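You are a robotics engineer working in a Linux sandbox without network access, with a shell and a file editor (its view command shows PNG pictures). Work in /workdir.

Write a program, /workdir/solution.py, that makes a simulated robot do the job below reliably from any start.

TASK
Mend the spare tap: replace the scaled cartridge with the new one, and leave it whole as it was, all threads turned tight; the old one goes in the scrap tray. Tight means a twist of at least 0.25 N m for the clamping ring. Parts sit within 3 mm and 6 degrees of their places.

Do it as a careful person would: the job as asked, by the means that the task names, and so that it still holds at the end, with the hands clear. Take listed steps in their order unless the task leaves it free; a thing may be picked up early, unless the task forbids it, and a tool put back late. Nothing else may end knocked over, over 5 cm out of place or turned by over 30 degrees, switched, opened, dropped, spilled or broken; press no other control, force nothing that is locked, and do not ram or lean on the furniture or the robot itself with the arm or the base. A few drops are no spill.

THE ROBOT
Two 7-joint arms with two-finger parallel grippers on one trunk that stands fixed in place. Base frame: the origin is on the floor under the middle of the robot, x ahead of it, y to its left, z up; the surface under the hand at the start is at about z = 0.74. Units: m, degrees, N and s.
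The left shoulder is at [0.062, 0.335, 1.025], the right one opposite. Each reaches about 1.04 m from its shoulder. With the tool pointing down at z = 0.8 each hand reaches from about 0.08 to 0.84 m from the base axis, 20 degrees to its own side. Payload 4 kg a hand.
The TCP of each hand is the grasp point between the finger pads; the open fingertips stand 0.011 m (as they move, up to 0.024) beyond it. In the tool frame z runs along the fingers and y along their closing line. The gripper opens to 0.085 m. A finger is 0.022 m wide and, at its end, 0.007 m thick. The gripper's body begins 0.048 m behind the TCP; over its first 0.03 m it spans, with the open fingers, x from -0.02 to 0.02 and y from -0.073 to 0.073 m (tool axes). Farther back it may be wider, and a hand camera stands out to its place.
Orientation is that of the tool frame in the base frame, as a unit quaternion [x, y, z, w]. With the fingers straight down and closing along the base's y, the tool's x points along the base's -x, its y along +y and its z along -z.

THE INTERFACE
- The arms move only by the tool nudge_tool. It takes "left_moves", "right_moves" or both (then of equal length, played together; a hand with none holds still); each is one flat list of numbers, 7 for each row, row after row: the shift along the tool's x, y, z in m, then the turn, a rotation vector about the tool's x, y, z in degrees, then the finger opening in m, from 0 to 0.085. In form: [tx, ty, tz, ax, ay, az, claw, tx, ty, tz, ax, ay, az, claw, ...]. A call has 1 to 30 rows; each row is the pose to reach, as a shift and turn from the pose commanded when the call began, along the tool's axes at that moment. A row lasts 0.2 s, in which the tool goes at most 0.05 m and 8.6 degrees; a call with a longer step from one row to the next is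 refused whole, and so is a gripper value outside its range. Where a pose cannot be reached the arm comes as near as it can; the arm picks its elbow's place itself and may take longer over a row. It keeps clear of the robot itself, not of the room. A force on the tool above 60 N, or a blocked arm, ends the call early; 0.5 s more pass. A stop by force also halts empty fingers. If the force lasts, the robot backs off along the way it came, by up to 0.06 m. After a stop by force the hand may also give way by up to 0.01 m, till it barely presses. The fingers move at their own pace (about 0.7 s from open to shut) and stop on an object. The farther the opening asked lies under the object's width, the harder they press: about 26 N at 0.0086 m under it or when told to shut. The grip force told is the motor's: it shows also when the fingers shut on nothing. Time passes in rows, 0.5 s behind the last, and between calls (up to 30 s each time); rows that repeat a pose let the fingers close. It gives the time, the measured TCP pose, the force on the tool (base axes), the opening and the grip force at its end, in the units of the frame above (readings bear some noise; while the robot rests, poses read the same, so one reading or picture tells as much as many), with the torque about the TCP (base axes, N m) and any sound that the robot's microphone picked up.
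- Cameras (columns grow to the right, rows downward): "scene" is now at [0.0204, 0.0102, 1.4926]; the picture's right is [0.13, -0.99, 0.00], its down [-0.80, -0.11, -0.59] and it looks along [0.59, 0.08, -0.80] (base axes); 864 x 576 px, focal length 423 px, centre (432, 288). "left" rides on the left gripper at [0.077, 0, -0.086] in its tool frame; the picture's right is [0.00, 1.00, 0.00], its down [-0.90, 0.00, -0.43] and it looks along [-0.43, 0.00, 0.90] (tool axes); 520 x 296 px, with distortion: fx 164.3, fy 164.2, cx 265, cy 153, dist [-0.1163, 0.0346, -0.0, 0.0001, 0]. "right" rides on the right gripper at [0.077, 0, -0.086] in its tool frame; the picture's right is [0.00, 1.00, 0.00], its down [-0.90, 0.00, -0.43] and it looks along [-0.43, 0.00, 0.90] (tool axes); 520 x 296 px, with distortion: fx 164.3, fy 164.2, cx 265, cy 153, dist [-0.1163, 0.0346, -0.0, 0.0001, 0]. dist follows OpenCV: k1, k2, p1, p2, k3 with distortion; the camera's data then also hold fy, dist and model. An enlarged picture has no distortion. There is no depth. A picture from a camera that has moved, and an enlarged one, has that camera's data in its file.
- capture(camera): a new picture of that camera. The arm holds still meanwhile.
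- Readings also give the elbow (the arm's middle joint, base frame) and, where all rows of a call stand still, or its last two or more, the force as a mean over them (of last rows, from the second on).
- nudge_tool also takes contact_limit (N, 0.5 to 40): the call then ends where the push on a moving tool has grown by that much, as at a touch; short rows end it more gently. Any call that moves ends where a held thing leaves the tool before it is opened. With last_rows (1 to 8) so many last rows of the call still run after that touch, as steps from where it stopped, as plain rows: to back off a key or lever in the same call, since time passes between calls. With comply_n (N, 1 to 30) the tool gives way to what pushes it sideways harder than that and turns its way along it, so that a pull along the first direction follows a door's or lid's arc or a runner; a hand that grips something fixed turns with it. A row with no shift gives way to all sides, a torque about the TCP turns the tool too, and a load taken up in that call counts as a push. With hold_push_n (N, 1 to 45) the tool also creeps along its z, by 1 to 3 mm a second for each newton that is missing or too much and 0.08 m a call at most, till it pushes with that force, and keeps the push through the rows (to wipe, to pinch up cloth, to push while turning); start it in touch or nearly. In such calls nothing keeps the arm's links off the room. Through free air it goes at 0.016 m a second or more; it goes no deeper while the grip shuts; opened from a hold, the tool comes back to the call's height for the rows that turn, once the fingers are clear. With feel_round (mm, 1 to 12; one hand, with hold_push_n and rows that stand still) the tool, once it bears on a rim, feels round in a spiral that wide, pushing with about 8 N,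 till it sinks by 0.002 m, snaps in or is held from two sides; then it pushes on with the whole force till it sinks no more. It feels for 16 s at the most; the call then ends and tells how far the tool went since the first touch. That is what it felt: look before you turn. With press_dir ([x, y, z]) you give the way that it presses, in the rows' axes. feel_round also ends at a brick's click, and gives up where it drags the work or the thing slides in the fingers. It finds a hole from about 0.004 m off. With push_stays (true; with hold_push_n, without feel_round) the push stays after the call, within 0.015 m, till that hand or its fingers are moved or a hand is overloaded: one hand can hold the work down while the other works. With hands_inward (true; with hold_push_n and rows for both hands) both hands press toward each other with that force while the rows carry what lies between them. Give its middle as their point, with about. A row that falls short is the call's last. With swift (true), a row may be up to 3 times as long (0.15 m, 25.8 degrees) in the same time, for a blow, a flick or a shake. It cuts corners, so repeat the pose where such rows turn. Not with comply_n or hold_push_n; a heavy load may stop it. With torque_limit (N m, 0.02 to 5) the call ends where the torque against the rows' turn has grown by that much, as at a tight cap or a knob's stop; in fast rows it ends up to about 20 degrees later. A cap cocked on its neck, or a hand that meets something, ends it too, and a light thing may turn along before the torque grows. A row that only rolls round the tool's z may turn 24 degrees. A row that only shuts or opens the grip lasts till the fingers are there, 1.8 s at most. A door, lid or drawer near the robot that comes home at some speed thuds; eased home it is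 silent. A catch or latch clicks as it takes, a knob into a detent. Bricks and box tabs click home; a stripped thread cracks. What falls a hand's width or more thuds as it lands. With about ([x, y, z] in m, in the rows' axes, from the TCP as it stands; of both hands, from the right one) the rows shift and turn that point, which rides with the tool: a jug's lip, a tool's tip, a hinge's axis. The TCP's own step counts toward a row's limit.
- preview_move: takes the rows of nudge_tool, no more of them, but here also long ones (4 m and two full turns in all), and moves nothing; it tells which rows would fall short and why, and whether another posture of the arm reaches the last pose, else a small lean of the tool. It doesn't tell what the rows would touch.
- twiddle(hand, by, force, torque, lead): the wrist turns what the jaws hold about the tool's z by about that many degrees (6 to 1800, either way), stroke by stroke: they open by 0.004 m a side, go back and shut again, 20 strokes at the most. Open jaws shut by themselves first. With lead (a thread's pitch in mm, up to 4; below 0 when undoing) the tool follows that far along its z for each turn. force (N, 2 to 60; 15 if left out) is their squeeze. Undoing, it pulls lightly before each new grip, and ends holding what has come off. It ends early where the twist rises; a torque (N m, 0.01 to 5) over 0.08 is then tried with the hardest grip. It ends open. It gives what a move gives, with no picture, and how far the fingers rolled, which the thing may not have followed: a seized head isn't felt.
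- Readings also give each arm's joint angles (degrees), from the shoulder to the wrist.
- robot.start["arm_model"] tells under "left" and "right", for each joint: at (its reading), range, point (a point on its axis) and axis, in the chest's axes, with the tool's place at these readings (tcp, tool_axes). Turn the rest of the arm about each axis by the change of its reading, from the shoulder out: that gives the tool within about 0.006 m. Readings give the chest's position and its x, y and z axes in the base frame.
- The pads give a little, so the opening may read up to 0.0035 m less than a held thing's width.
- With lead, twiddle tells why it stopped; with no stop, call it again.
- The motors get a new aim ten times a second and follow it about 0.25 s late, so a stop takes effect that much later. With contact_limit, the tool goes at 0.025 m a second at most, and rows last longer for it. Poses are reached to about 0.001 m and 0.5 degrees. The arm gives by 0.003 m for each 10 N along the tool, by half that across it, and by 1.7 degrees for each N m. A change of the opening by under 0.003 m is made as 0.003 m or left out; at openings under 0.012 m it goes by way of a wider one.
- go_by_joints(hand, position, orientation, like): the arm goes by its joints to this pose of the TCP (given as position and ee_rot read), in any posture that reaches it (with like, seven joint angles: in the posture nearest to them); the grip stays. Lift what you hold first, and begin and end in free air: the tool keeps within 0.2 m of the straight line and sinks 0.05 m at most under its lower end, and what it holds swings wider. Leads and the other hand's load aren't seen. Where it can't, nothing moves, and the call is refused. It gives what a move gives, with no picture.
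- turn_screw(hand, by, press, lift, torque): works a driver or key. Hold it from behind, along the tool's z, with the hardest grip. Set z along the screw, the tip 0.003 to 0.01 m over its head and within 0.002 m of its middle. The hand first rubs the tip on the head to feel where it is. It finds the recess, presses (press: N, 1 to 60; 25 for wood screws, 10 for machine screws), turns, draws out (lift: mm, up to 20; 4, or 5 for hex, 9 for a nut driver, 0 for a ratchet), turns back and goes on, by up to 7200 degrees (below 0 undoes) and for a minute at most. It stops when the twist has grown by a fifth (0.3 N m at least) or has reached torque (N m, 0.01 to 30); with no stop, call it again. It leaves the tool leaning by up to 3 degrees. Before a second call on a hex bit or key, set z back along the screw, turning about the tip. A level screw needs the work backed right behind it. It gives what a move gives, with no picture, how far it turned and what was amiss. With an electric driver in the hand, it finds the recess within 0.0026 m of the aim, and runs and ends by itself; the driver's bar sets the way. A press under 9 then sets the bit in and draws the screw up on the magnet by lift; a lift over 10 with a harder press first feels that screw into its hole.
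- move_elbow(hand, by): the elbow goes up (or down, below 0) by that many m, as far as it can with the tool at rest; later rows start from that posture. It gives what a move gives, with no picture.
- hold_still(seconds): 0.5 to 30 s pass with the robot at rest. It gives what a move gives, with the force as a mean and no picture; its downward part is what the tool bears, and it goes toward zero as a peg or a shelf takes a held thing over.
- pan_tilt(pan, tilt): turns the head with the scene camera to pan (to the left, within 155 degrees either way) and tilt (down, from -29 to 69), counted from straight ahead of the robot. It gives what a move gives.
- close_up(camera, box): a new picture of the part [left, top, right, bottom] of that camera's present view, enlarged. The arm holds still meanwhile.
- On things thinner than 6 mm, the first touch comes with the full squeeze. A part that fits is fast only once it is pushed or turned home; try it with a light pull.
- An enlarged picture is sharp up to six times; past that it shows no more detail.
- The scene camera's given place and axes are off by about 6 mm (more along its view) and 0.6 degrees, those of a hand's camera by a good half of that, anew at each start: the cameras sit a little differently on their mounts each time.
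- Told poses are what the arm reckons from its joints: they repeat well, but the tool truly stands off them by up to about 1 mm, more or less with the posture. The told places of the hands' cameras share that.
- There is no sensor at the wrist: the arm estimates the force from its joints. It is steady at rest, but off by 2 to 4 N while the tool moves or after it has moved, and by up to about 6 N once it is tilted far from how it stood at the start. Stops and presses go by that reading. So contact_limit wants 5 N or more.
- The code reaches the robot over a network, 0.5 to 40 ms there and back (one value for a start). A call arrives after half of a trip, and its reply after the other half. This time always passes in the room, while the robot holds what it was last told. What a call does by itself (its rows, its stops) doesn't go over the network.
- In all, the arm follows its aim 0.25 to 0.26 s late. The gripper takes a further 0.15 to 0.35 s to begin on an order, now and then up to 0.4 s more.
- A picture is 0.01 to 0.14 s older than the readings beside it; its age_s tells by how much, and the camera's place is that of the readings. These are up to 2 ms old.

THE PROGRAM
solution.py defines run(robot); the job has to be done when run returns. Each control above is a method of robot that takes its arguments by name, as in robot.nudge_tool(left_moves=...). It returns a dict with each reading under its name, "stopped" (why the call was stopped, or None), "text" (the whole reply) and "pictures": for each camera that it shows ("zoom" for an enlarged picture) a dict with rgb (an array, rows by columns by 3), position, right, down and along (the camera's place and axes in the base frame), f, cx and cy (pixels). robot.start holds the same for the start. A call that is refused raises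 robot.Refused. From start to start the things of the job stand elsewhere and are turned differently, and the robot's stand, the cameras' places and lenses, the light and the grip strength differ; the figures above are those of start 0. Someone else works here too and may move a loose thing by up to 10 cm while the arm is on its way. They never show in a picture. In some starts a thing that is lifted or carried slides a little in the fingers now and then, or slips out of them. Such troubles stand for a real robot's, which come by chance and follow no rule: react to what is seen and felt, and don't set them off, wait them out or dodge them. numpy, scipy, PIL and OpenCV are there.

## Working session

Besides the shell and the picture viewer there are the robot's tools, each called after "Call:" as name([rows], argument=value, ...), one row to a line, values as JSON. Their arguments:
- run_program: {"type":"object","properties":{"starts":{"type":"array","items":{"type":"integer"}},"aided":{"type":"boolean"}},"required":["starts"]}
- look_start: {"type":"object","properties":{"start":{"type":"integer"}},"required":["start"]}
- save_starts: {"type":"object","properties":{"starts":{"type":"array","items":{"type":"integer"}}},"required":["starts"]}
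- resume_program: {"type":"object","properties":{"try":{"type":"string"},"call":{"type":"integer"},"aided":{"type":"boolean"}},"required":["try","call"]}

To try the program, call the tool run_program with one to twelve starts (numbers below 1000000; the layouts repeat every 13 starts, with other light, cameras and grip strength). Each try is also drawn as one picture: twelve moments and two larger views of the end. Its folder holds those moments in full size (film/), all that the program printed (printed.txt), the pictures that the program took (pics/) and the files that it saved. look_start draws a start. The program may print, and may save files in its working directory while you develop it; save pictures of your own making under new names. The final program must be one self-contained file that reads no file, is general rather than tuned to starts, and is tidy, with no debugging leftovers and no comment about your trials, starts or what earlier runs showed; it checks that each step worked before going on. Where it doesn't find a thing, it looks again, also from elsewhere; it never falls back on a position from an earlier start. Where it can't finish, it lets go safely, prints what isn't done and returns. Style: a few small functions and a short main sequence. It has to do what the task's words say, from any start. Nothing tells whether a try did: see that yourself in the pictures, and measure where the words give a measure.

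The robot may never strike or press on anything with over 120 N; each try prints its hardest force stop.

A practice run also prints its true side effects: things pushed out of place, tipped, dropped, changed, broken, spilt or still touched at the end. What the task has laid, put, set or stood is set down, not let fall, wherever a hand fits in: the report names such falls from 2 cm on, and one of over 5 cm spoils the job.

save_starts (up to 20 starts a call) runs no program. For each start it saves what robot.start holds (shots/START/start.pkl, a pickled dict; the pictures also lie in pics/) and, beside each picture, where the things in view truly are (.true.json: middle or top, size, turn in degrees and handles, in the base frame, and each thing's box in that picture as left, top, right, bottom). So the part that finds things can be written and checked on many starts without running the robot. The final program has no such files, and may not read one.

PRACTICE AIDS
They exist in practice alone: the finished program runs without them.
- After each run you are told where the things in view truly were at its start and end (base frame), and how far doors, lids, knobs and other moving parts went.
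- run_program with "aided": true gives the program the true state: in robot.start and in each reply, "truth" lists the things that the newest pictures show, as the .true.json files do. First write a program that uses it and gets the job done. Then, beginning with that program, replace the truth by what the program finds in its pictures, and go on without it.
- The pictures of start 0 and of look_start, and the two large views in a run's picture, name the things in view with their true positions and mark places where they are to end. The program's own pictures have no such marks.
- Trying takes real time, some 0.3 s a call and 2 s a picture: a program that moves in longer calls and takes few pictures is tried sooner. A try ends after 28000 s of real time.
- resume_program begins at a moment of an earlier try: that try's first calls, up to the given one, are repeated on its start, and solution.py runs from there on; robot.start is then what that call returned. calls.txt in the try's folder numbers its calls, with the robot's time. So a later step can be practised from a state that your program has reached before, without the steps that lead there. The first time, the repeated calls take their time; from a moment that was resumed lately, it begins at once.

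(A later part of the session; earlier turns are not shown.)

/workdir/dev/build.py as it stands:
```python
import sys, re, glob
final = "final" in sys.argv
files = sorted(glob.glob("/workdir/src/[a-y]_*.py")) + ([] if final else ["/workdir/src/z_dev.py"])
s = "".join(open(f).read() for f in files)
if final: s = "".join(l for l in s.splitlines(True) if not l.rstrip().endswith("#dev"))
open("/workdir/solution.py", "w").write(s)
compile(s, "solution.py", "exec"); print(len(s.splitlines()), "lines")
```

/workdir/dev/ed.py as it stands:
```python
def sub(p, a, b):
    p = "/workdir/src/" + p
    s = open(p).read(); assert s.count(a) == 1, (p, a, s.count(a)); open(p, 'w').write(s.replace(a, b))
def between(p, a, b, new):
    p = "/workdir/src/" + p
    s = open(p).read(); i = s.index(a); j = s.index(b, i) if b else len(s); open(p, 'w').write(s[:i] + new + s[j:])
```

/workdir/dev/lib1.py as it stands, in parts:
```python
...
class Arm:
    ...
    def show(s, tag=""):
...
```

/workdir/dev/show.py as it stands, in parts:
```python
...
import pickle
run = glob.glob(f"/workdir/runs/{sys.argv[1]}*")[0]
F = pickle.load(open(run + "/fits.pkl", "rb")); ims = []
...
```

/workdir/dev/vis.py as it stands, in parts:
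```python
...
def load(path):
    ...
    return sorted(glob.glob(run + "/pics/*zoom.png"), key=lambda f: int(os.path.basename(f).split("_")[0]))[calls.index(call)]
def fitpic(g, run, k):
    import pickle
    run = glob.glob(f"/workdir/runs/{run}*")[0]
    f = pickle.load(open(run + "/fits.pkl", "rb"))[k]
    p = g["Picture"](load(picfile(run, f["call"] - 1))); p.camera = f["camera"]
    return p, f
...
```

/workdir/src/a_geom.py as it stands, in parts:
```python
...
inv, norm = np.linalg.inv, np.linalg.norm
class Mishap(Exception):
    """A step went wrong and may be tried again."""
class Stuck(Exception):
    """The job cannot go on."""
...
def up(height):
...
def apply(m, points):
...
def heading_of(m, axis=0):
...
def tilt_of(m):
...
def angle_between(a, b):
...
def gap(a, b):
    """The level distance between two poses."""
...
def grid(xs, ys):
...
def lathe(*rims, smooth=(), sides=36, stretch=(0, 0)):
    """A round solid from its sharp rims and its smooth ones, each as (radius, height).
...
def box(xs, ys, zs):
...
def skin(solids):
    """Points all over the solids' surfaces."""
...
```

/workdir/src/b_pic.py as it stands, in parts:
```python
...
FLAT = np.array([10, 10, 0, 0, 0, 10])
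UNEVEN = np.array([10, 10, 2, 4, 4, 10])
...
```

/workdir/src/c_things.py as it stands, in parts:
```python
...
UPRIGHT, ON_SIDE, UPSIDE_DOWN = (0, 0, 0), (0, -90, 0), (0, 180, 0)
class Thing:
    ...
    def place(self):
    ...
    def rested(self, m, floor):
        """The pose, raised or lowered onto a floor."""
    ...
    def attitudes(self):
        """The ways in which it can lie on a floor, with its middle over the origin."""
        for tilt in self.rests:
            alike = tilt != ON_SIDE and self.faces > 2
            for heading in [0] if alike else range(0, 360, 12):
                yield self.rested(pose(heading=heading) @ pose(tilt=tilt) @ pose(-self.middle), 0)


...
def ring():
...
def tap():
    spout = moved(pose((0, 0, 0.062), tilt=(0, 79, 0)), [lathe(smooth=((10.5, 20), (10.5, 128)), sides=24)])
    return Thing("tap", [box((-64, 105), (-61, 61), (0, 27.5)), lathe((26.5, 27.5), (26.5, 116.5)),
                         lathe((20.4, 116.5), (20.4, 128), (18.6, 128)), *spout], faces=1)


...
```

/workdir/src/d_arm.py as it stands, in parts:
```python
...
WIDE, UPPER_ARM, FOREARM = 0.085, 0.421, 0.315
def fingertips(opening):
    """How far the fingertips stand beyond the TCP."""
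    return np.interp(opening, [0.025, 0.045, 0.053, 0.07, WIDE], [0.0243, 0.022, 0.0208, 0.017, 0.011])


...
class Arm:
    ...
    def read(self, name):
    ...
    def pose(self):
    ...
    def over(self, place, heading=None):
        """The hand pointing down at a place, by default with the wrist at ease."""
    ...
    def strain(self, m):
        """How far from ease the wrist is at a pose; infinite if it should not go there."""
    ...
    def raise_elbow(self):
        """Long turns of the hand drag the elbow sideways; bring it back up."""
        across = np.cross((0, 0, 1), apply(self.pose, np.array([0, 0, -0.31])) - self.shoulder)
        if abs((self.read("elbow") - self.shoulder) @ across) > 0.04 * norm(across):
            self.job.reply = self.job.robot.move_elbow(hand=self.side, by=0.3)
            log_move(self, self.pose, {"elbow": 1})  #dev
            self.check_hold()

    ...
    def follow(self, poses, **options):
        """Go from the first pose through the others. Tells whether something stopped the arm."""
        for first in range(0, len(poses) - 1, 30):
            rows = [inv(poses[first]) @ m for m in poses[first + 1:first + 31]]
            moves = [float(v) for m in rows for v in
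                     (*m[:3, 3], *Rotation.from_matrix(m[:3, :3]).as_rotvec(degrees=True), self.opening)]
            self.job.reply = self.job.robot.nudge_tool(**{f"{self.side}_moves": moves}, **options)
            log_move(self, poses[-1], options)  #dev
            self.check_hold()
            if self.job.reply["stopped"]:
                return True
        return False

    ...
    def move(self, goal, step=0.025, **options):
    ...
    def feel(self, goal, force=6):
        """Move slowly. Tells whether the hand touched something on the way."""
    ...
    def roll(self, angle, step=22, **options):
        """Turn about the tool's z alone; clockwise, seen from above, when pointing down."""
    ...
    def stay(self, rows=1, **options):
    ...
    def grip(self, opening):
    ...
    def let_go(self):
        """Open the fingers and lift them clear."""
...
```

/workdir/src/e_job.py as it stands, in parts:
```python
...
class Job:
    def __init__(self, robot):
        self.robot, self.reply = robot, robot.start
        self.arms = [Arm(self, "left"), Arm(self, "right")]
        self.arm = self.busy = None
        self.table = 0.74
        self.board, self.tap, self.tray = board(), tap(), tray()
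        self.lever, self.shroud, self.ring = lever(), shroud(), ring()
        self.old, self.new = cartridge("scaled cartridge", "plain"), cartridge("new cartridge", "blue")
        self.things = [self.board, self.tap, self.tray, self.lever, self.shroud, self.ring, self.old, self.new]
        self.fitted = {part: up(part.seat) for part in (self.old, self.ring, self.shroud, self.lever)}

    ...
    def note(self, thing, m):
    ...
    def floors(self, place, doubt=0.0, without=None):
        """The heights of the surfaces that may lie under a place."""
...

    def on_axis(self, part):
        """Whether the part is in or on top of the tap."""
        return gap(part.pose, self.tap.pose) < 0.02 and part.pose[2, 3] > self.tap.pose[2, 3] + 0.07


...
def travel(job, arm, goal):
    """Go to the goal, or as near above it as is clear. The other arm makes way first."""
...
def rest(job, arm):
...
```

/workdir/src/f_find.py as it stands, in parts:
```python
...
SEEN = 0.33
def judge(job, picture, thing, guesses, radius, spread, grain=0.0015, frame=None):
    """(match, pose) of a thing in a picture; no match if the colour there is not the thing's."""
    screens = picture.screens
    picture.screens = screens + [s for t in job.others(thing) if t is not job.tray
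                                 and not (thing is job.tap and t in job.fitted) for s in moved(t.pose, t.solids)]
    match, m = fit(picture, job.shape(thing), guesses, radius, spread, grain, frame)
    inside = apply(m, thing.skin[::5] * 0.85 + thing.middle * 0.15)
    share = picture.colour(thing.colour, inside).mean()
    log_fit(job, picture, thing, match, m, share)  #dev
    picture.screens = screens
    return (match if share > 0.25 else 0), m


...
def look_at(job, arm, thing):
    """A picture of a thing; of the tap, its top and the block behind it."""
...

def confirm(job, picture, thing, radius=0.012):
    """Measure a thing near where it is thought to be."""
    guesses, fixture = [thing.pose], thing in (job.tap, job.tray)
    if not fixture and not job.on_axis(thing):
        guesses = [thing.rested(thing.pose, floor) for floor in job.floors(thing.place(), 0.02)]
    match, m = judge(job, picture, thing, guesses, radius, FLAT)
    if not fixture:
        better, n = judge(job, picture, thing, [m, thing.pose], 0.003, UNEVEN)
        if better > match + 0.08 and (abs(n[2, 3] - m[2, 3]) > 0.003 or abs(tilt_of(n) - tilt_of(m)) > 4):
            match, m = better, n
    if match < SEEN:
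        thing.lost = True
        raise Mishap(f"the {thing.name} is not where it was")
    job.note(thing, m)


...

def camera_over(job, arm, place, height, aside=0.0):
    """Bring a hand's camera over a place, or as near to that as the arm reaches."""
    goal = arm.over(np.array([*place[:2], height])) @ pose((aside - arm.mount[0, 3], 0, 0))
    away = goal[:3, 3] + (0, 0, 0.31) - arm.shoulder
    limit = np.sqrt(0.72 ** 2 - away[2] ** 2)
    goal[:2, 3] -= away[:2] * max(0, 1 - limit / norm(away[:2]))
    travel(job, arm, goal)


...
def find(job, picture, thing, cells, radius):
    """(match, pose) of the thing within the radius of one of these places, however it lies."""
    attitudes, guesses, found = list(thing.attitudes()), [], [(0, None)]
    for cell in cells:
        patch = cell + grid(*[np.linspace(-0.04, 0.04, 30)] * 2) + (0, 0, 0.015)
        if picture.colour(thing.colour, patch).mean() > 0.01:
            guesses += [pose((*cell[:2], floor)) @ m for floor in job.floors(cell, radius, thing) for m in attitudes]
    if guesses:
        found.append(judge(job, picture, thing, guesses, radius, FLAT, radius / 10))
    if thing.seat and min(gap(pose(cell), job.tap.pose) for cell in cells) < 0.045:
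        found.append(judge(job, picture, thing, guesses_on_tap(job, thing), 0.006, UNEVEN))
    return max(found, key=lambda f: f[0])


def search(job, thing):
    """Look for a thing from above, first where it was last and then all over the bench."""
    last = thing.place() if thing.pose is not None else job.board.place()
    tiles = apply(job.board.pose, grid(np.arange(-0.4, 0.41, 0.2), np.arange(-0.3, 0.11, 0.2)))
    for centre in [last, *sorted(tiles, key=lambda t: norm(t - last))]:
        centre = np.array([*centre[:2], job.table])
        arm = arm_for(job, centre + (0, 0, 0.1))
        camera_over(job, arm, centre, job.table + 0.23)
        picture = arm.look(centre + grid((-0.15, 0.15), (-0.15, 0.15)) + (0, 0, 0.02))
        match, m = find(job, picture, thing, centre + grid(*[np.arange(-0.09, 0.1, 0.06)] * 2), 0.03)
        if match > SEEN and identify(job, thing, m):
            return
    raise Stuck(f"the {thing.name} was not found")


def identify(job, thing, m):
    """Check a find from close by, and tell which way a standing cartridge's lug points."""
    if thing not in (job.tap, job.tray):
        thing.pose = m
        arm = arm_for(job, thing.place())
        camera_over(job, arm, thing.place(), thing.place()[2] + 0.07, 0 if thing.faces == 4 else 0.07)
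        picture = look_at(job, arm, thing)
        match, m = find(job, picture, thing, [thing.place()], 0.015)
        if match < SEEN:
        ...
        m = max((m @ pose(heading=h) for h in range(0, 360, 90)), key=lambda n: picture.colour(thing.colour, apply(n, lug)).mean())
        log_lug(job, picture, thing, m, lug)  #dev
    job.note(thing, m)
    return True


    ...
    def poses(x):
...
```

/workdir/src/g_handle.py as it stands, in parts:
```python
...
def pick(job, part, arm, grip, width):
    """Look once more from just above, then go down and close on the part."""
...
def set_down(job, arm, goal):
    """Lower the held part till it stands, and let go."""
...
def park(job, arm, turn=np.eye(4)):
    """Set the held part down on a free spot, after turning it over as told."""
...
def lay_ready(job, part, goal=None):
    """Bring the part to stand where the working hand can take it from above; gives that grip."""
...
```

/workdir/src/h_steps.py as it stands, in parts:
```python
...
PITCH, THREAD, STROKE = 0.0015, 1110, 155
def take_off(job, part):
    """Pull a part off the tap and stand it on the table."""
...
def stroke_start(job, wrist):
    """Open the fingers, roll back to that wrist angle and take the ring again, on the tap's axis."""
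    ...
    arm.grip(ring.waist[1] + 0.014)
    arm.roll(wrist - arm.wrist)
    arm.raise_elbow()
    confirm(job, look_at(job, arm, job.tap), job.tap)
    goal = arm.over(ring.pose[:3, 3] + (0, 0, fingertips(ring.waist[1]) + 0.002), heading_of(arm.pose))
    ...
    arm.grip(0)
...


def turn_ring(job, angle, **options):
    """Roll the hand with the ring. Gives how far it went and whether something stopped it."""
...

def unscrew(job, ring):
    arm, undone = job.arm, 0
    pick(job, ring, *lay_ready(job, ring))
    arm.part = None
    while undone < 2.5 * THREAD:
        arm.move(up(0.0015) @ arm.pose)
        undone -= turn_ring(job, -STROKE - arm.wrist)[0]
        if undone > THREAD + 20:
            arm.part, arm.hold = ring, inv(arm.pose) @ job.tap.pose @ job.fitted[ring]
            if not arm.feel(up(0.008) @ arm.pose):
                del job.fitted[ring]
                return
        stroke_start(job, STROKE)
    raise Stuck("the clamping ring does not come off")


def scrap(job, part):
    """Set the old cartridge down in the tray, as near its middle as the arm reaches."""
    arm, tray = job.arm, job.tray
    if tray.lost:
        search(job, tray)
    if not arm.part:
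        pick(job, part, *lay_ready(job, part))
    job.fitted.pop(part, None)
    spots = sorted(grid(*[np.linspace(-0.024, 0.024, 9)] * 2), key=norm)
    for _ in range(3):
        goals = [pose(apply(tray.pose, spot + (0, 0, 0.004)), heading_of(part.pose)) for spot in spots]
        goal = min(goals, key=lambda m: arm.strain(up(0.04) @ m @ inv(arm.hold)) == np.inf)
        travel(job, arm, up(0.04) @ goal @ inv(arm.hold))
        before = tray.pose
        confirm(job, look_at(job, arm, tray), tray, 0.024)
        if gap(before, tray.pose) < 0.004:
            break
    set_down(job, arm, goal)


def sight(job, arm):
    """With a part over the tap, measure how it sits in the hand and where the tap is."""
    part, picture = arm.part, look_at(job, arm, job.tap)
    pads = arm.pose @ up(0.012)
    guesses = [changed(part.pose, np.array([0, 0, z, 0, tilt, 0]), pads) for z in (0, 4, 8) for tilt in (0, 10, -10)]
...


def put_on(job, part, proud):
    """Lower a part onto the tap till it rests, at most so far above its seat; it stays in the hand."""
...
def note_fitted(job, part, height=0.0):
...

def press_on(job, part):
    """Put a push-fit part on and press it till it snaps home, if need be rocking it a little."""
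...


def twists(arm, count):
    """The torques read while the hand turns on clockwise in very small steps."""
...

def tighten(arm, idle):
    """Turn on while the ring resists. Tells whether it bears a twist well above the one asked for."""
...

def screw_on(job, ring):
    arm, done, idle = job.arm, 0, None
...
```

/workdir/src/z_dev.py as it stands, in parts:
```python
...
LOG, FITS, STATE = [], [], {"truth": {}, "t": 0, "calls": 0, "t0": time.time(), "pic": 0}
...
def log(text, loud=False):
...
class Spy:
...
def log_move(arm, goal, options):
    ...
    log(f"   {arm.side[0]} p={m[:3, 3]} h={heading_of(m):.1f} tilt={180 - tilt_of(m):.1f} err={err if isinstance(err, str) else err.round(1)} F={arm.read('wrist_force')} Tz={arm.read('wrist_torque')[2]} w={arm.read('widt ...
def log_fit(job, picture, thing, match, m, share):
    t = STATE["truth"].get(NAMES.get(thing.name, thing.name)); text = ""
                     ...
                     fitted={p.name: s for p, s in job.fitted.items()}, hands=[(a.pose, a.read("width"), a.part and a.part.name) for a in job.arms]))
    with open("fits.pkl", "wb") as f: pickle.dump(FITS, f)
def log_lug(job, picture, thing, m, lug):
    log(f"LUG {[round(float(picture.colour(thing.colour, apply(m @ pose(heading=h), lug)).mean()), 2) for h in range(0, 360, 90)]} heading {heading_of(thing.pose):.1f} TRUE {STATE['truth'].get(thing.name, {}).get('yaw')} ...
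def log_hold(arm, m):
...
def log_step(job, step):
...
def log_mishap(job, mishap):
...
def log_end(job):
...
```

```bash
cd /workdir && grep -h -i "snap\|pop\|thud\|sound\|heard" runs/01[678]*/log.txt | cut -c1-330 | sed 's/p=.*wr=//' | head -30; grep -n "STEP press_on" -A22 runs/018_start12/log.txt | cut -c1-250 | sed -n 1,60p
```

```text
  51   71.5    l -102  ['heard: pop']
  66   91.2    l -102  ['heard: pop']
 428  535.2 MISHAP the shroud did not snap home
 446  556.5    l -94 {'hold_push_n': 24} ['heard: snap']
  32   56.4    l 64 q56=4,72  ['heard: pop']
  44   76.2    l 63 q56=6,68  ['heard: pop']
 229  400.7    l 99 q56=-1,65 {'hold_push_n': 25, 'about': [-0.0004477842412252686, -0.0006156986082696547, 0.0245464009507258]} ['heard: snap']
 243  422.5    l 73 q56=-8,67 {'hold_push_n': 25, 'about': [-0.0019899380340507936, 2.7721925726531538e-05, 0.026438627082784327]} ['heard: snap']
  57  109.4    r -68 q56=8,92  ['heard: pop']
  67  127.8    r -67 q56=8,87  ['heard: pop']
 232  422.7 MISHAP the shroud did not snap home
 244  439.1    r -70 q56=-2,82 {'hold_push_n': 25, 'about': [-0.000981347638022545, 0.0002850830802209048, 0.023271411630335415]} ['heard: snap']
 258  461.2    r -70 q56=-1,86 {'hold_push_n': 25, 'about': [-0.0008530931048247176, 0.0002964007347537878, 0.025661674806479073]} ['heard: snap']
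270: 206  375.7 STEP press_on shroud real 524
271- 207  380.6    r p=[0.5086 0.0072 0.8014] h=89.7 tilt=0.1 err=[-1.5  0.7 -0.3] F=[1.3, 0.9, -2.4] Tz=-0.16 w=0.0737 wr=-72 q56=-26,56  
272- 208  381.6    r p=[0.5096 0.0075 0.8024] h=89.6 tilt=0.1 err=[0. 0. 0.] F=[0.2, 0.7, -1.3] Tz=-0.15 w=0.0737 wr=-68 q56=-21,55 {'elbow': 1} ['right hand out of reach, approached as far as the arm can: row 1']
273- 209  381.6 FIT 40 shroud match=0.03 col=1.00 p=[0.5148 0.0105 0.7396] h=-90.7 tilt=0.4 TRUE [0.511, 0.063, 0.753] yaw 3.0 tilt 0 err=[  3.8 -52.5   0. ]
274- 209  381.6 FIT 41 shroud match=0.04 col=1.00 p=[0.5153 0.0112 0.7397] h=-91.1 tilt=1.3 TRUE [0.511, 0.063, 0.753] yaw 3.0 tilt 0 err=[  4.3 -52.    0. ]
275- 209  381.6 MISHAP the shroud is not where it was
276- 210  384.9    r p=[ 0.519 -0.07   0.969] h=96.5 tilt=0.0 err=[-0.2 -0.6 -0.4] F=[0.9, 0.0, -2.3] Tz=-0.16 w=0.0737 wr=-78 q56=-14,73  
277- 211  386.3    r p=[ 0.5193 -0.0698  0.969 ] h=96.5 tilt=0.0 err=[0. 0. 0.] F=[1.2, 1.0, -2.2] Tz=-0.26 w=0.0737 wr=-70 q56=-4,72 {'elbow': 1} ['right hand out of reach, approached as far as the arm can: row 1']
278- 212  386.3 FIT 42 shroud match=0.75 col=1.00 p=[0.5109 0.0619 0.7394] h=0.5 tilt=0.0 TRUE [0.511, 0.063, 0.753] yaw 3.0 tilt 0 err=[-0.1 -1.1 -0.1]
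279- 213  393.3    r p=[0.5113 0.0554 0.8225] h=101.0 tilt=0.4 err=[-0.9 -0.1 -0.4] F=[0.3, 0.4, -1.0] Tz=-0.02 w=0.0737 wr=-63 q56=-3,59  
280- 214  393.3 FIT 43 shroud match=0.70 col=0.95 p=[0.5112 0.0635 0.7394] h=-1.2 tilt=0.0 TRUE [0.511, 0.063, 0.753] yaw 3.0 tilt 0 err=[ 0.2  0.5 -0.1]
281- 215  395.3    r p=[0.5116 0.064  0.8027] h=89.0 tilt=0.1 err=[0.4 0.5 1. ] F=[0.0, -2.5, -2.0] Tz=-0.16 w=0.0737 wr=-52 q56=-5,57  
282- 216  395.3 FIT 44 shroud match=0.64 col=0.96 p=[0.5111 0.0636 0.7394] h=-0.8 tilt=0.0 TRUE [0.511, 0.063, 0.753] yaw 3.0 tilt 0 err=[ 0.1  0.6 -0.1]
283- 216  395.3 FIT 45 shroud match=0.74 col=0.99 p=[0.5111 0.0631 0.7385] h=-2.3 tilt=0.2 TRUE [0.511, 0.063, 0.753] yaw 3.0 tilt 0 err=[ 0.1  0.1 -1. ]
284- 217  396.3    r p=[0.5113 0.063  0.7861] h=89.0 tilt=0.1 err=[ 0.2 -0.6 -0.6] F=[0.2, -2.1, -1.4] Tz=-0.17 w=0.0737 wr=-52 q56=-5,55  
285- 218  398.3    r p=[0.5106 0.0634 0.7613] h=89.0 tilt=0.2 err=[-0.5 -0.2 -0.4] F=[1.4, -0.1, -3.1] Tz=-0.17 w=0.0737 wr=-52 q56=-5,53 {'contact_limit': 8} 
286- 219  400.1    r p=[0.5107 0.0633 0.7613] h=89.0 tilt=0.1 err= F=[1.6, 0.0, -3.0] Tz=-0.16 w=0.0537 wr=-52 q56=-5,53  
287- 220  404.3    r p=[ 0.6951 -0.0874  0.9477] h=89.4 tilt=0.1 err=[1.  1.9 1.4] F=[1.5, 0.8, -4.1] Tz=-0.35 w=0.0537 wr=-70 q56=-5,94  
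288- 221  404.3 FIT 46 shroud match=0.67 col=0.80 p=[ 0.6953 -0.0879  0.9243] h=-0.8 tilt=0.2 TRUE [0.695, -0.088, 0.94] yaw 3.0 tilt 0 err=[ 0.3  0.1 -2.2]
289- 221  404.3 HOLD shroud shift [-0.7  0.2  1.5] turn [ 0.  -0.   0.3] now [-0.5  0.1 23.4]
290- 221  404.3 FIT 47 tap match=0.59 col=0.69 p=[ 0.6941 -0.0892  0.7474] h=-89.5 tilt=0.0 TRUE [0.694, -0.123, 0.812] yaw 0.0 tilt 0 err=[ 0.4  0.8 -0.6]
291- 221  404.3 TRUTH new car [0.694, -0.09, 0.875] y1.0 t0; clampin [0.694, -0.089, 0.874] y94.0 t0
292- 222  405.7    r p=[ 0.6941 -0.0881  0.9147] h=89.4 tilt=0.2 err=[ 0.2  0.6 -0.1] F=[0.5, -1.9, -1.6] Tz=-0.25 w=0.0537 wr=-70 q56=-4,88  
--
327: 246  442.1 STEP press_on lever real 614
328- 247  445.9    r p=[ 0.5093 -0.1733  0.8033] h=89.7 tilt=0.2 err=[-0.7  0.1  0.3] F=[1.7, -3.8, -2.2] Tz=-0.03 w=0.0645 wr=-71 q56=-1,42  
329- 248  445.9 FIT 52 lever match=0.55 col=1.00 p=[ 0.5116 -0.1733  0.7394] h=-90.2 tilt=0.0 TRUE [0.51, -0.207, 0.753] yaw -1.0 tilt 0 err=[ 1.6  2.1 -0.7]
330- 248  445.9 FIT 53 lever match=0.60 col=1.00 p=[ 0.5115 -0.1736  0.7381] h=-90.2 tilt=1.2 TRUE [0.51, -0.207, 0.753] yaw -1.0 tilt 0 err=[ 1.5  1.6 -2.1]
331- 249  447.0    r p=[ 0.512  -0.173   0.7888] h=89.7 tilt=0.1 err=[0.4 0.3 0.8] F=[0.6, -2.8, -3.1] Tz=-0.22 w=0.0645 wr=-71 q56=-0,40  
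332- 250  448.9    r p=[ 0.5112 -0.1731  0.763 ] h=89.7 tilt=0.1 err=[-0.4  0.2 -0. ] F=[0.8, -1.2, -3.5] Tz=-0.07 w=0.0645 wr=-71 q56=-0,36 {'contact_limit': 8} 
333- 251  450.7    r p=[ 0.5115 -0.1732  0.763 ] h=90.1 tilt=0.1 err= F=[1.9, -0.7, -4.0] Tz=-0.17 w=0.0444 wr=-72 q56=-0,36  
334- 252  454.9    r p=[ 0.694  -0.0903  0.9482] h=90.6 tilt=0.3 err=[-0.4 -1.1  0.2] F=[1.5, -2.3, -4.5] Tz=-0.18 w=0.0444 wr=-70 q56=-1,94  
335- 253  454.9 FIT 54 lever match=0.67 col=0.74 p=[ 0.6943 -0.091   0.9225] h=-89.5 tilt=0.3 TRUE [0.694, -0.124, 0.938] yaw 0.0 tilt 0 err=[ 0.3  1.4 -2.6]
336- 253  454.9 HOLD lever shift [-0.7  0.3  2.1] turn [ 0.  -0.5 -0.1] now [-0.9  0.3 25.7]
337- 253  454.9 FIT 55 tap match=0.59 col=0.86 p=[ 0.6945 -0.0891  0.7474] h=-89.5 tilt=0.0 TRUE [0.694, -0.123, 0.812] yaw 0.0 tilt 0 err=[ 0.8  0.9 -0.6]
338- 253  454.9 TRUTH new car [0.694, -0.09, 0.875] y1.0 t0; clampin [0.694, -0.089, 0.874] y94.0 t0
339- 254  456.3    r p=[ 0.6943 -0.0878  0.9467] h=90.6 tilt=0.5 err=[ 0.1  0.7 -0.4] F=[1.0, -0.1, -5.6] Tz=-0.04 w=0.0444 wr=-70 q56=-1,94  
340- 255  457.0    r p=[ 0.6944 -0.089   0.9428] h=90.6 tilt=0.6 err=[ 0.2 -0.5  0.7] F=[0.1, -1.4, -4.4] Tz=-0.03 w=0.0444 wr=-70 q56=-1,92  
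341- 256  457.8    r p=[ 0.6947 -0.0881  0.9391] h=90.6 tilt=0.6 err=[0.5 0.4 0. ] F=[-0.2, -2.2, -5.3] Tz=-0.22 w=0.0444 wr=-70 q56=-1,92  
342- 257  459.7    r p=[ 0.6942 -0.089   0.9168] h=90.5 tilt=0.2 err=[-0.  -0.5  2.7] F=[0.5, -1.3, -0.7] Tz=-0.01 w=0.0444 wr=-70 q56=-1,88 {'contact_limit': 6} 
343- 257  459.7 put_on lever high -0.0003 off [-0.     -0.0005]
344- 257  459.7 put_on lever high -0.0003 off [-0.     -0.0005]
345- 258  461.2    r p=[ 0.6937 -0.0887  0.9104] h=90.1 tilt=0.5 err= F=[-6.2, -2.2, 17.0] Tz=-0.38 w=0.044 wr=-70 q56=-1,86 {'hold_push_n': 25, 'about': [-0.0008530931048247176, 0.0002964007347537878, 0.025661674806479073]} ['heard: snap']
346- 259  463.2    r p=[ 0.6937 -0.0887  0.9103] h=90.0 tilt=0.5 err= F=[-0.2, -0.1, -3.1] Tz=-0.12 w=0.064 wr=-70 q56=-1,86  
347- 260  464.1    r p=[ 0.6939 -0.0886  0.9387] h=90.5 tilt=0.7 err=[  0.2   0.1 -16.6] F=[1.0, -0.9, -3.3] Tz=-0.18 w=0.064 wr=-70 q56=-1,92  
348- 260  464.1 STEP inspect  real 644
349- 261  465.9    r p=[ 0.6944 -0.0892  0.968 ] h=90.5 tilt=0.2 err=[-0.1 -0.1  0.6] F=[-0.4, -1.7, -3.0] Tz=-0.27 w=0.064 wr=-70 q56=-1,98  
```

```bash
cd /workdir/dev && python3 - <<'E'
from ed import *
sub("c_things.py", "box((-64, 105), (-61, 61), (0, 27.5)), lathe((26.5, 27.5)", "box((-64.7, 105), (-61.7, 61.7), (0, 27)), lathe((26.5, 27)")
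sub("c_things.py", """            alike = tilt != ON_SIDE and self.faces > 2
            for heading in [0] if alike else range(0, 360, 12):
""", """            period = 360 / self.faces if tilt != ON_SIDE and self.faces > 2 else 360
            for heading in np.arange(0, period, 12 if period == 360 else 30):
""")
sub("d_arm.py", "[0.0243, 0.022,", "[0.0238, 0.022,")
sub("d_arm.py", "> 0.04 * norm(across)", "> 0.08 * norm(across)")
sub("d_arm.py", """            log_move(self, poses[-1], options)  #dev
""", """            self.job.snapped |= "heard: snap" in self.job.reply["text"]
            log_move(self, poses[-1], options)  #dev
""")
sub("e_job.py", "        self.table = 0.74\n", "        self.table, self.snapped = 0.74, False\n")
sub("e_job.py", """    def on_axis(self, part):""", """    def in_tray(self, part):
        return (abs(apply(inv(self.tray.pose), part.place())) < (0.045, 0.055, 0.05)).all()

    def on_axis(self, part):""")
between("f_find.py", "def confirm(", "def camera_over(", '''def measure(job, picture, thing, guesses, radius, grain=0.0015):
    """(match, pose) of a thing, taken to rest as guessed unless the picture tells otherwise."""
    match, m = judge(job, picture, thing, guesses, radius, FLAT, grain)
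    if thing.seat:
        better, n = judge(job, picture, thing, [m], 0.003, UNEVEN)
        if better > match + 0.08 and (abs(n[2, 3] - m[2, 3]) > 0.005 or abs(tilt_of(n) - tilt_of(m)) > 4):
            m = n
        match = max(match, better - 0.05)
    return match, m


def confirm(job, picture, thing, radius=0.012):
    """Measure a thing near where it is thought to be."""
    guesses = [thing.pose]
    if thing.seat and not job.on_axis(thing):
        guesses += [thing.rested(thing.pose, floor) for floor in job.floors(thing.place(), 0.02)]
    match, m = measure(job, picture, thing, guesses, radius)
    if match < SEEN:
        thing.lost = True
        raise Mishap(f"the {thing.name} is not where it was")
    job.note(thing, m)


def arm_for(job, place):
    """The arm that is to look at a place: the one in use, if it reaches that far."""
    able = [arm for arm in (job.busy, job.arm) if arm and arm.strain(arm.over(np.array([*place[:2], job.table + 0.08]))) < np.inf]
    return able[0] if able else job.arms[int(place[1] < 0)]


''')
sub("f_find.py", "found.append(judge(job, picture, thing, guesses, radius, FLAT, radius / 10))", "found.append(measure(job, picture, thing, guesses, radius, radius / 10))")
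sub("f_find.py", "arm = arm_for(job, centre + (0, 0, 0.1))", "arm = arm_for(job, centre)")
sub("f_find.py", """        log_lug(job, picture, thing, m, lug)  #dev
    job.note(thing, m)
""", """        log_lug(job, picture, thing, m, lug)  #dev
    job.note(thing, m)
""")
sub("f_find.py", "    log_fit(job, picture, thing, match, m, share)  #dev", "    log_fit(job, picture, thing, match, m, share, (guesses, radius, spread, grain, frame))  #dev")
sub("z_dev.py", "def log_fit(job, picture, thing, match, m, share):", "def log_fit(job, picture, thing, match, m, share, args=None):")
sub("z_dev.py", "heading {heading_of(thing.pose):.1f}", "heading {heading_of(m):.1f}")
sub("z_dev.py", """    with open("fits.pkl", "wb") as f: pickle.dump(FITS, f)""", """    FITS[-1].update(args=args, screens=[s.corners.astype(np.float32) for s in picture.screens], things={t.name: t.pose for t in job.things if not t.lost})
    with open("fits.pkl", "ab") as f: pickle.dump(FITS[-1:], f)
    FITS[-1] = None""")

sub("h_steps.py", "    arm.roll(wrist - arm.wrist)\n    arm.raise_elbow()\n", "    arm.roll(wrist - arm.wrist)\n")
between("h_steps.py", "def unscrew(", "def sight(", '''def unscrew(job, ring):
    """Undo the ring till it lifts freely; it stays in the hand."""
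    arm, undone = job.arm, 0
    if ring not in job.fitted:
        return
    pick(job, ring, *lay_ready(job, ring))
    arm.part = None
    while undone < 2.5 * THREAD:
        arm.move(up(0.0015) @ arm.pose)
        undone -= turn_ring(job, -STROKE - arm.wrist)[0]
        if undone > THREAD + 20:
            arm.part, arm.hold = ring, inv(arm.pose) @ job.tap.pose @ job.fitted.pop(ring)
            if not arm.feel(up(0.008) @ arm.pose):
                return
            note_fitted(job, ring, THREAD / 360 * PITCH)
        stroke_start(job, STROKE)
    raise Stuck("the clamping ring does not come off")


def scrap(job, part):
    """Set the old cartridge down in the tray, as near its middle as the arm reaches."""
    arm, tray = job.arm, job.tray
    if tray.lost:
        search(job, tray)
    if not arm.part:
        pick(job, part, *lay_ready(job, part))
    job.fitted.pop(part, None)
    spots = sorted(grid(*[np.linspace(-0.024, 0.024, 9)] * 2), key=norm)
    for _ in range(3):
        goals = [pose(apply(tray.pose, spot + (0, 0, 0.004)), heading_of(part.pose)) for spot in spots]
        goal = min(goals, key=lambda m: arm.strain(up(0.04) @ m @ inv(arm.hold)) == np.inf)
        travel(job, arm, up(0.04) @ goal @ inv(arm.hold))
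        before = tray.pose
        confirm(job, look_at(job, arm, tray), tray, 0.024)
        if gap(before, tray.pose) < 0.004:
            break
    set_down(job, arm, goal)
    confirm(job, look_at(job, arm, part), part)
    if not job.in_tray(part):
        raise Mishap(f"the {part.name} is not in the tray")


''')
between("h_steps.py", "def press_on(", "def twists(", '''def press_on(job, part, opening):
    """Put a push-fit part on, and press on its top with the fingertips till it snaps home."""
    arm, job.snapped = job.arm, False
    put_on(job, part, 0.006)
    arm.let_go()
    top = apply(job.tap.pose, np.array([0, 0, part.seat + part.skin[:, 2].max() + fingertips(opening)]))
    hand = arm.over(top, heading_of(arm.pose))
    arm.grip(opening)
    arm.move(up(0.012) @ hand)
    arm.feel(up(-0.003) @ hand)
    for force in (33, 45):
        log(f"press {part.name} high {arm.pose[2, 3] - hand[2, 3]:.4f} snapped {job.snapped}")  #dev
        arm.stay(6, hold_push_n=force)
        if job.snapped:
            break
    arm.move(up(0.049) @ arm.pose, 0.05)
    if not job.snapped:
        raise Mishap(f"the {part.name} did not snap home")
    note_fitted(job, part)


''')
between("h_steps.py", "def screw_on(", None, '''def turn_till_tight(job, ring):
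    """Screw the ring down, slowly for the last part. Tells whether it got tight."""
    arm, idle = job.arm, None
    for _ in range(2 * THREAD // 270):
        stroke_start(job, -STROKE)
        arm.move(up(-0.0025) @ arm.pose)
        if idle is None:
            idle = np.mean(list(twists(arm, 4)))
            log(f"idle {idle:.2f} grip {arm.read('gripper_force')}")  #dev
        for _ in range(4):
            left, fast = STROKE - arm.wrist, (job.fitted[ring][2, 3] - ring.seat) / PITCH * 360 - 150
            if left < 25:
                break
            _, stopped = turn_ring(job, min(left, fast) if fast > 25 else left, step=20 if fast > 25 else 6, torque_limit=0.3)
            if stopped and tighten(arm, idle):
                return True
    return False


def screw_on(job, ring):
    if ring in job.fitted:
        pick(job, ring, *lay_ready(job, ring))
    else:
        put_on(job, ring, 0.0085)
        note_fitted(job, ring, THREAD / 360 * PITCH)
    tight = turn_till_tight(job, ring)
    job.arm.let_go()
    log(f"tight {tight} ring z {job.fitted[ring][2, 3] - ring.seat:.4f}")  #dev
    if not tight or job.fitted[ring][2, 3] > ring.seat + 0.001:
        unscrew(job, ring)
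        take_off(job, ring)
        raise Mishap("the ring's thread did not take")
    note_fitted(job, ring)


def inspect(job):
    """See the tap whole, with the lever where it was."""
    arm, lever = job.arm, job.lever
    if job.tap.lost:
        search(job, job.tap)
    arm.opening = WIDE
    travel(job, arm, arm.over(apply(job.tap.pose, np.array([0, 0, 0.21])), heading_of(job.tap.pose)))
    picture = look_at(job, arm, job.tap)
    confirm(job, picture, job.tap)
    seat = lever.pose
    confirm(job, picture, lever)
    log(f"lever off {lever.pose[:3, 3] - seat[:3, 3]} {angle_between(lever.pose, seat):.1f}")  #dev
    if norm(lever.pose[:3, 3] - seat[:3, 3]) > 0.003 or angle_between(lever.pose, seat) > 6:
        raise Stuck("the lever does not sit as it did")


# ------------------------------------------------------------------ the job

def loosen(job):
    """Open a hand that is shut on something fixed."""
    if job.busy and not job.busy.part and not job.busy.opening:
        job.busy.let_go()


def attempt(job, step, *details):
    for _ in range(6):
        try:
            return step(job, *details)
        except (Mishap, job.robot.Refused) as mishap:
            print(f"Trying again: {mishap}.")
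            log_mishap(job, mishap)  #dev
            loosen(job)
    raise Stuck("it went wrong too often")


def withdraw(job):
    """Set down what is still held, and take the hand away."""
    loosen(job)
    if job.busy and job.busy.part:
        park(job, job.busy)
    if job.busy:
        rest(job, job.busy)


def run(robot):
    robot = Spy(robot)  #dev
    job = Job(robot)
    steps = {"find the things": (survey,),
             "measure the tap": (calibrate,),
             "stand the new cartridge ready": (lay_ready, job.new),
             "pull off the lever": (take_off, job.lever),
             "pull off the shroud": (take_off, job.shroud),
             "undo the clamping ring": (unscrew, job.ring),
             "lay the ring aside": (take_off, job.ring),
             "put the scaled cartridge in the tray": (scrap, job.old),
             "put in the new cartridge": (insert, job.new),
             "screw the ring tight": (screw_on, job.ring),
             "press on the shroud": (press_on, job.shroud, 0.03),
             "press on the lever": (press_on, job.lever, 0.0),
             "check the tap": (inspect,)}
    try:
        for name in list(steps):
            log_step(job, steps[name])  #dev
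            attempt(job, *steps[name])
            del steps[name]
        print("The tap is mended.")
    except Stuck as reason:
        print(f"Stopped: {reason}. Not done: {'; '.join(steps)}.")
    try:
        attempt(job, withdraw)
    except Stuck as reason:
        print(f"The hand could not be cleared: {reason}.")
    log_end(job)  #dev
''')
E
python3 - <<'E'
s=open('/workdir/dev/vis.py').read()
s=s.replace('''def fitpic(g, run, k):
    import pickle
    run = glob.glob(f"/workdir/runs/{run}*")[0]
    f = pickle.load(open(run + "/fits.pkl", "rb"))[k]''','''def fits(run):
    import pickle
    F = []
    with open(run + "/fits.pkl", "rb") as f:
        try:
            while True: F += pickle.load(f)
        except EOFError: return F
def rundir(name):
    a, _, b = name.partition(":")
    return glob.glob(f"/workdir/runs/{a}_start{b}" if b else f"/workdir/runs/{a}*")[0]
def fitpic(g, run, k):
    run = rundir(run)
    f = fits(run)[k]''')
open('/workdir/dev/vis.py','w').write(s)
s=open('/workdir/dev/show.py').read()
s=s.replace('run = glob.glob(f"/workdir/runs/{sys.argv[1]}*")[0]','run = rundir(sys.argv[1])').replace('pickle.load(open(run + "/fits.pkl", "rb"))','fits(run)')
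open('/workdir/dev/show.py','w').write(s)
E
python3 build.py; OMP_NUM_THREADS=1 timeout 500 python3 t4.py 2>&1 | tail -16
```

```text
1312 lines
Traceback (most recent call last):
  File "/workdir/dev/t4.py", line 20, in <module>
    print(i, "board", e(job.board, T + (0.02, -0.025, 0)), round(heading_of(job.board.pose)), "tap", e(job.tap, T), round(heading_of(job.tap.pose)), "tray", e(job.tray, T + (-0.035, 0.17, 0)), "new", e(job.new, tr["new cartridge"]["centre"]), [round(f["match"], 2) for f in FITS[n:]], job.arm.side, round(time.time() - t, 1))
                                                                                                                                                                                                                                                          ~^^^^^^^^^
TypeError: 'NoneType' object is not subscriptable
```

```bash
cd /workdir/dev && python3 - <<'E'
from ed import *
sub("z_dev.py", "    FITS[-1] = None", "    FITS[-1] = dict(match=match, pose=m, name=thing.name)")
E
python3 build.py; OMP_NUM_THREADS=1 timeout 550 python3 t4.py 2>&1 | tail -16
```

```text
1312 lines
0 board [-8.  3.] -90 tap [-7.  3.] -90 tray [-8.  6.] new [4. 2.] [np.float64(0.51), np.float64(0.57)] left 3.1
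1 board [-17.   4.] -90 tap [-14.   3.] -90 tray [-11.   2.] new [-1.  2.] [np.float64(0.54), np.float64(0.54)] left 3.0
2 board [-1. -6.] -90 tap [-1. -5.] -90 tray [ 1. -3.] new [  4. -12.] [np.float64(0.47), np.float64(0.59)] right 3.0
3 board [-22.   7.] -90 tap [-20.   7.] -90 tray [-20.   5.] new [-15.   6.] [np.float64(0.52), np.float64(0.58)] right 3.2
4 board [ 1. -1.] -90 tap [ 4. -2.] -90 tray [6. 2.] new [13. -1.] [np.float64(0.55), np.float64(0.65)] left 3.4
5 board [-12.   3.] -90 tap [-8.  1.] -90 tray [-11.  -1.] new [-2.  4.] [np.float64(0.48), np.float64(0.51)] left 3.5
6 board [-3. -8.] -89 tap [-1. -6.] -89 tray [-2. -6.] new [  4. -10.] [np.float64(0.54), np.float64(0.51)] right 3.5
7 board [-10.  -5.] -89 tap [-7. -5.] -90 tray [-10.  -8.] new [-3. -6.] [np.float64(0.48), np.float64(0.6)] left 3.5
8 board [-1. -3.] -90 tap [ 1. -4.] -91 tray [ 3. -4.] new [ 5. -3.] [np.float64(0.56), np.float64(0.63)] left 3.3
9 board [2. 9.] -90 tap [5. 8.] -90 tray [6. 8.] new [8. 9.] [np.float64(0.52), np.float64(0.61)] left 3.2
10 board [-7.  1.] -90 tap [-5.  0.] -90 tray [-5.  2.] new [-1.  1.] [np.float64(0.56), np.float64(0.62)] left 3.0
11 board [-14. -10.] -90 tap [-11.  -9.] -90 tray [-10.  -8.] new [ -8. -11.] [np.float64(0.53), np.float64(0.61)] left 3.1
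12 board [13.  4.] -90 tap [16.  5.] -90 tray [20. 10.] new [20.  6.] [np.float64(0.5), np.float64(0.5)] right 3.1
```

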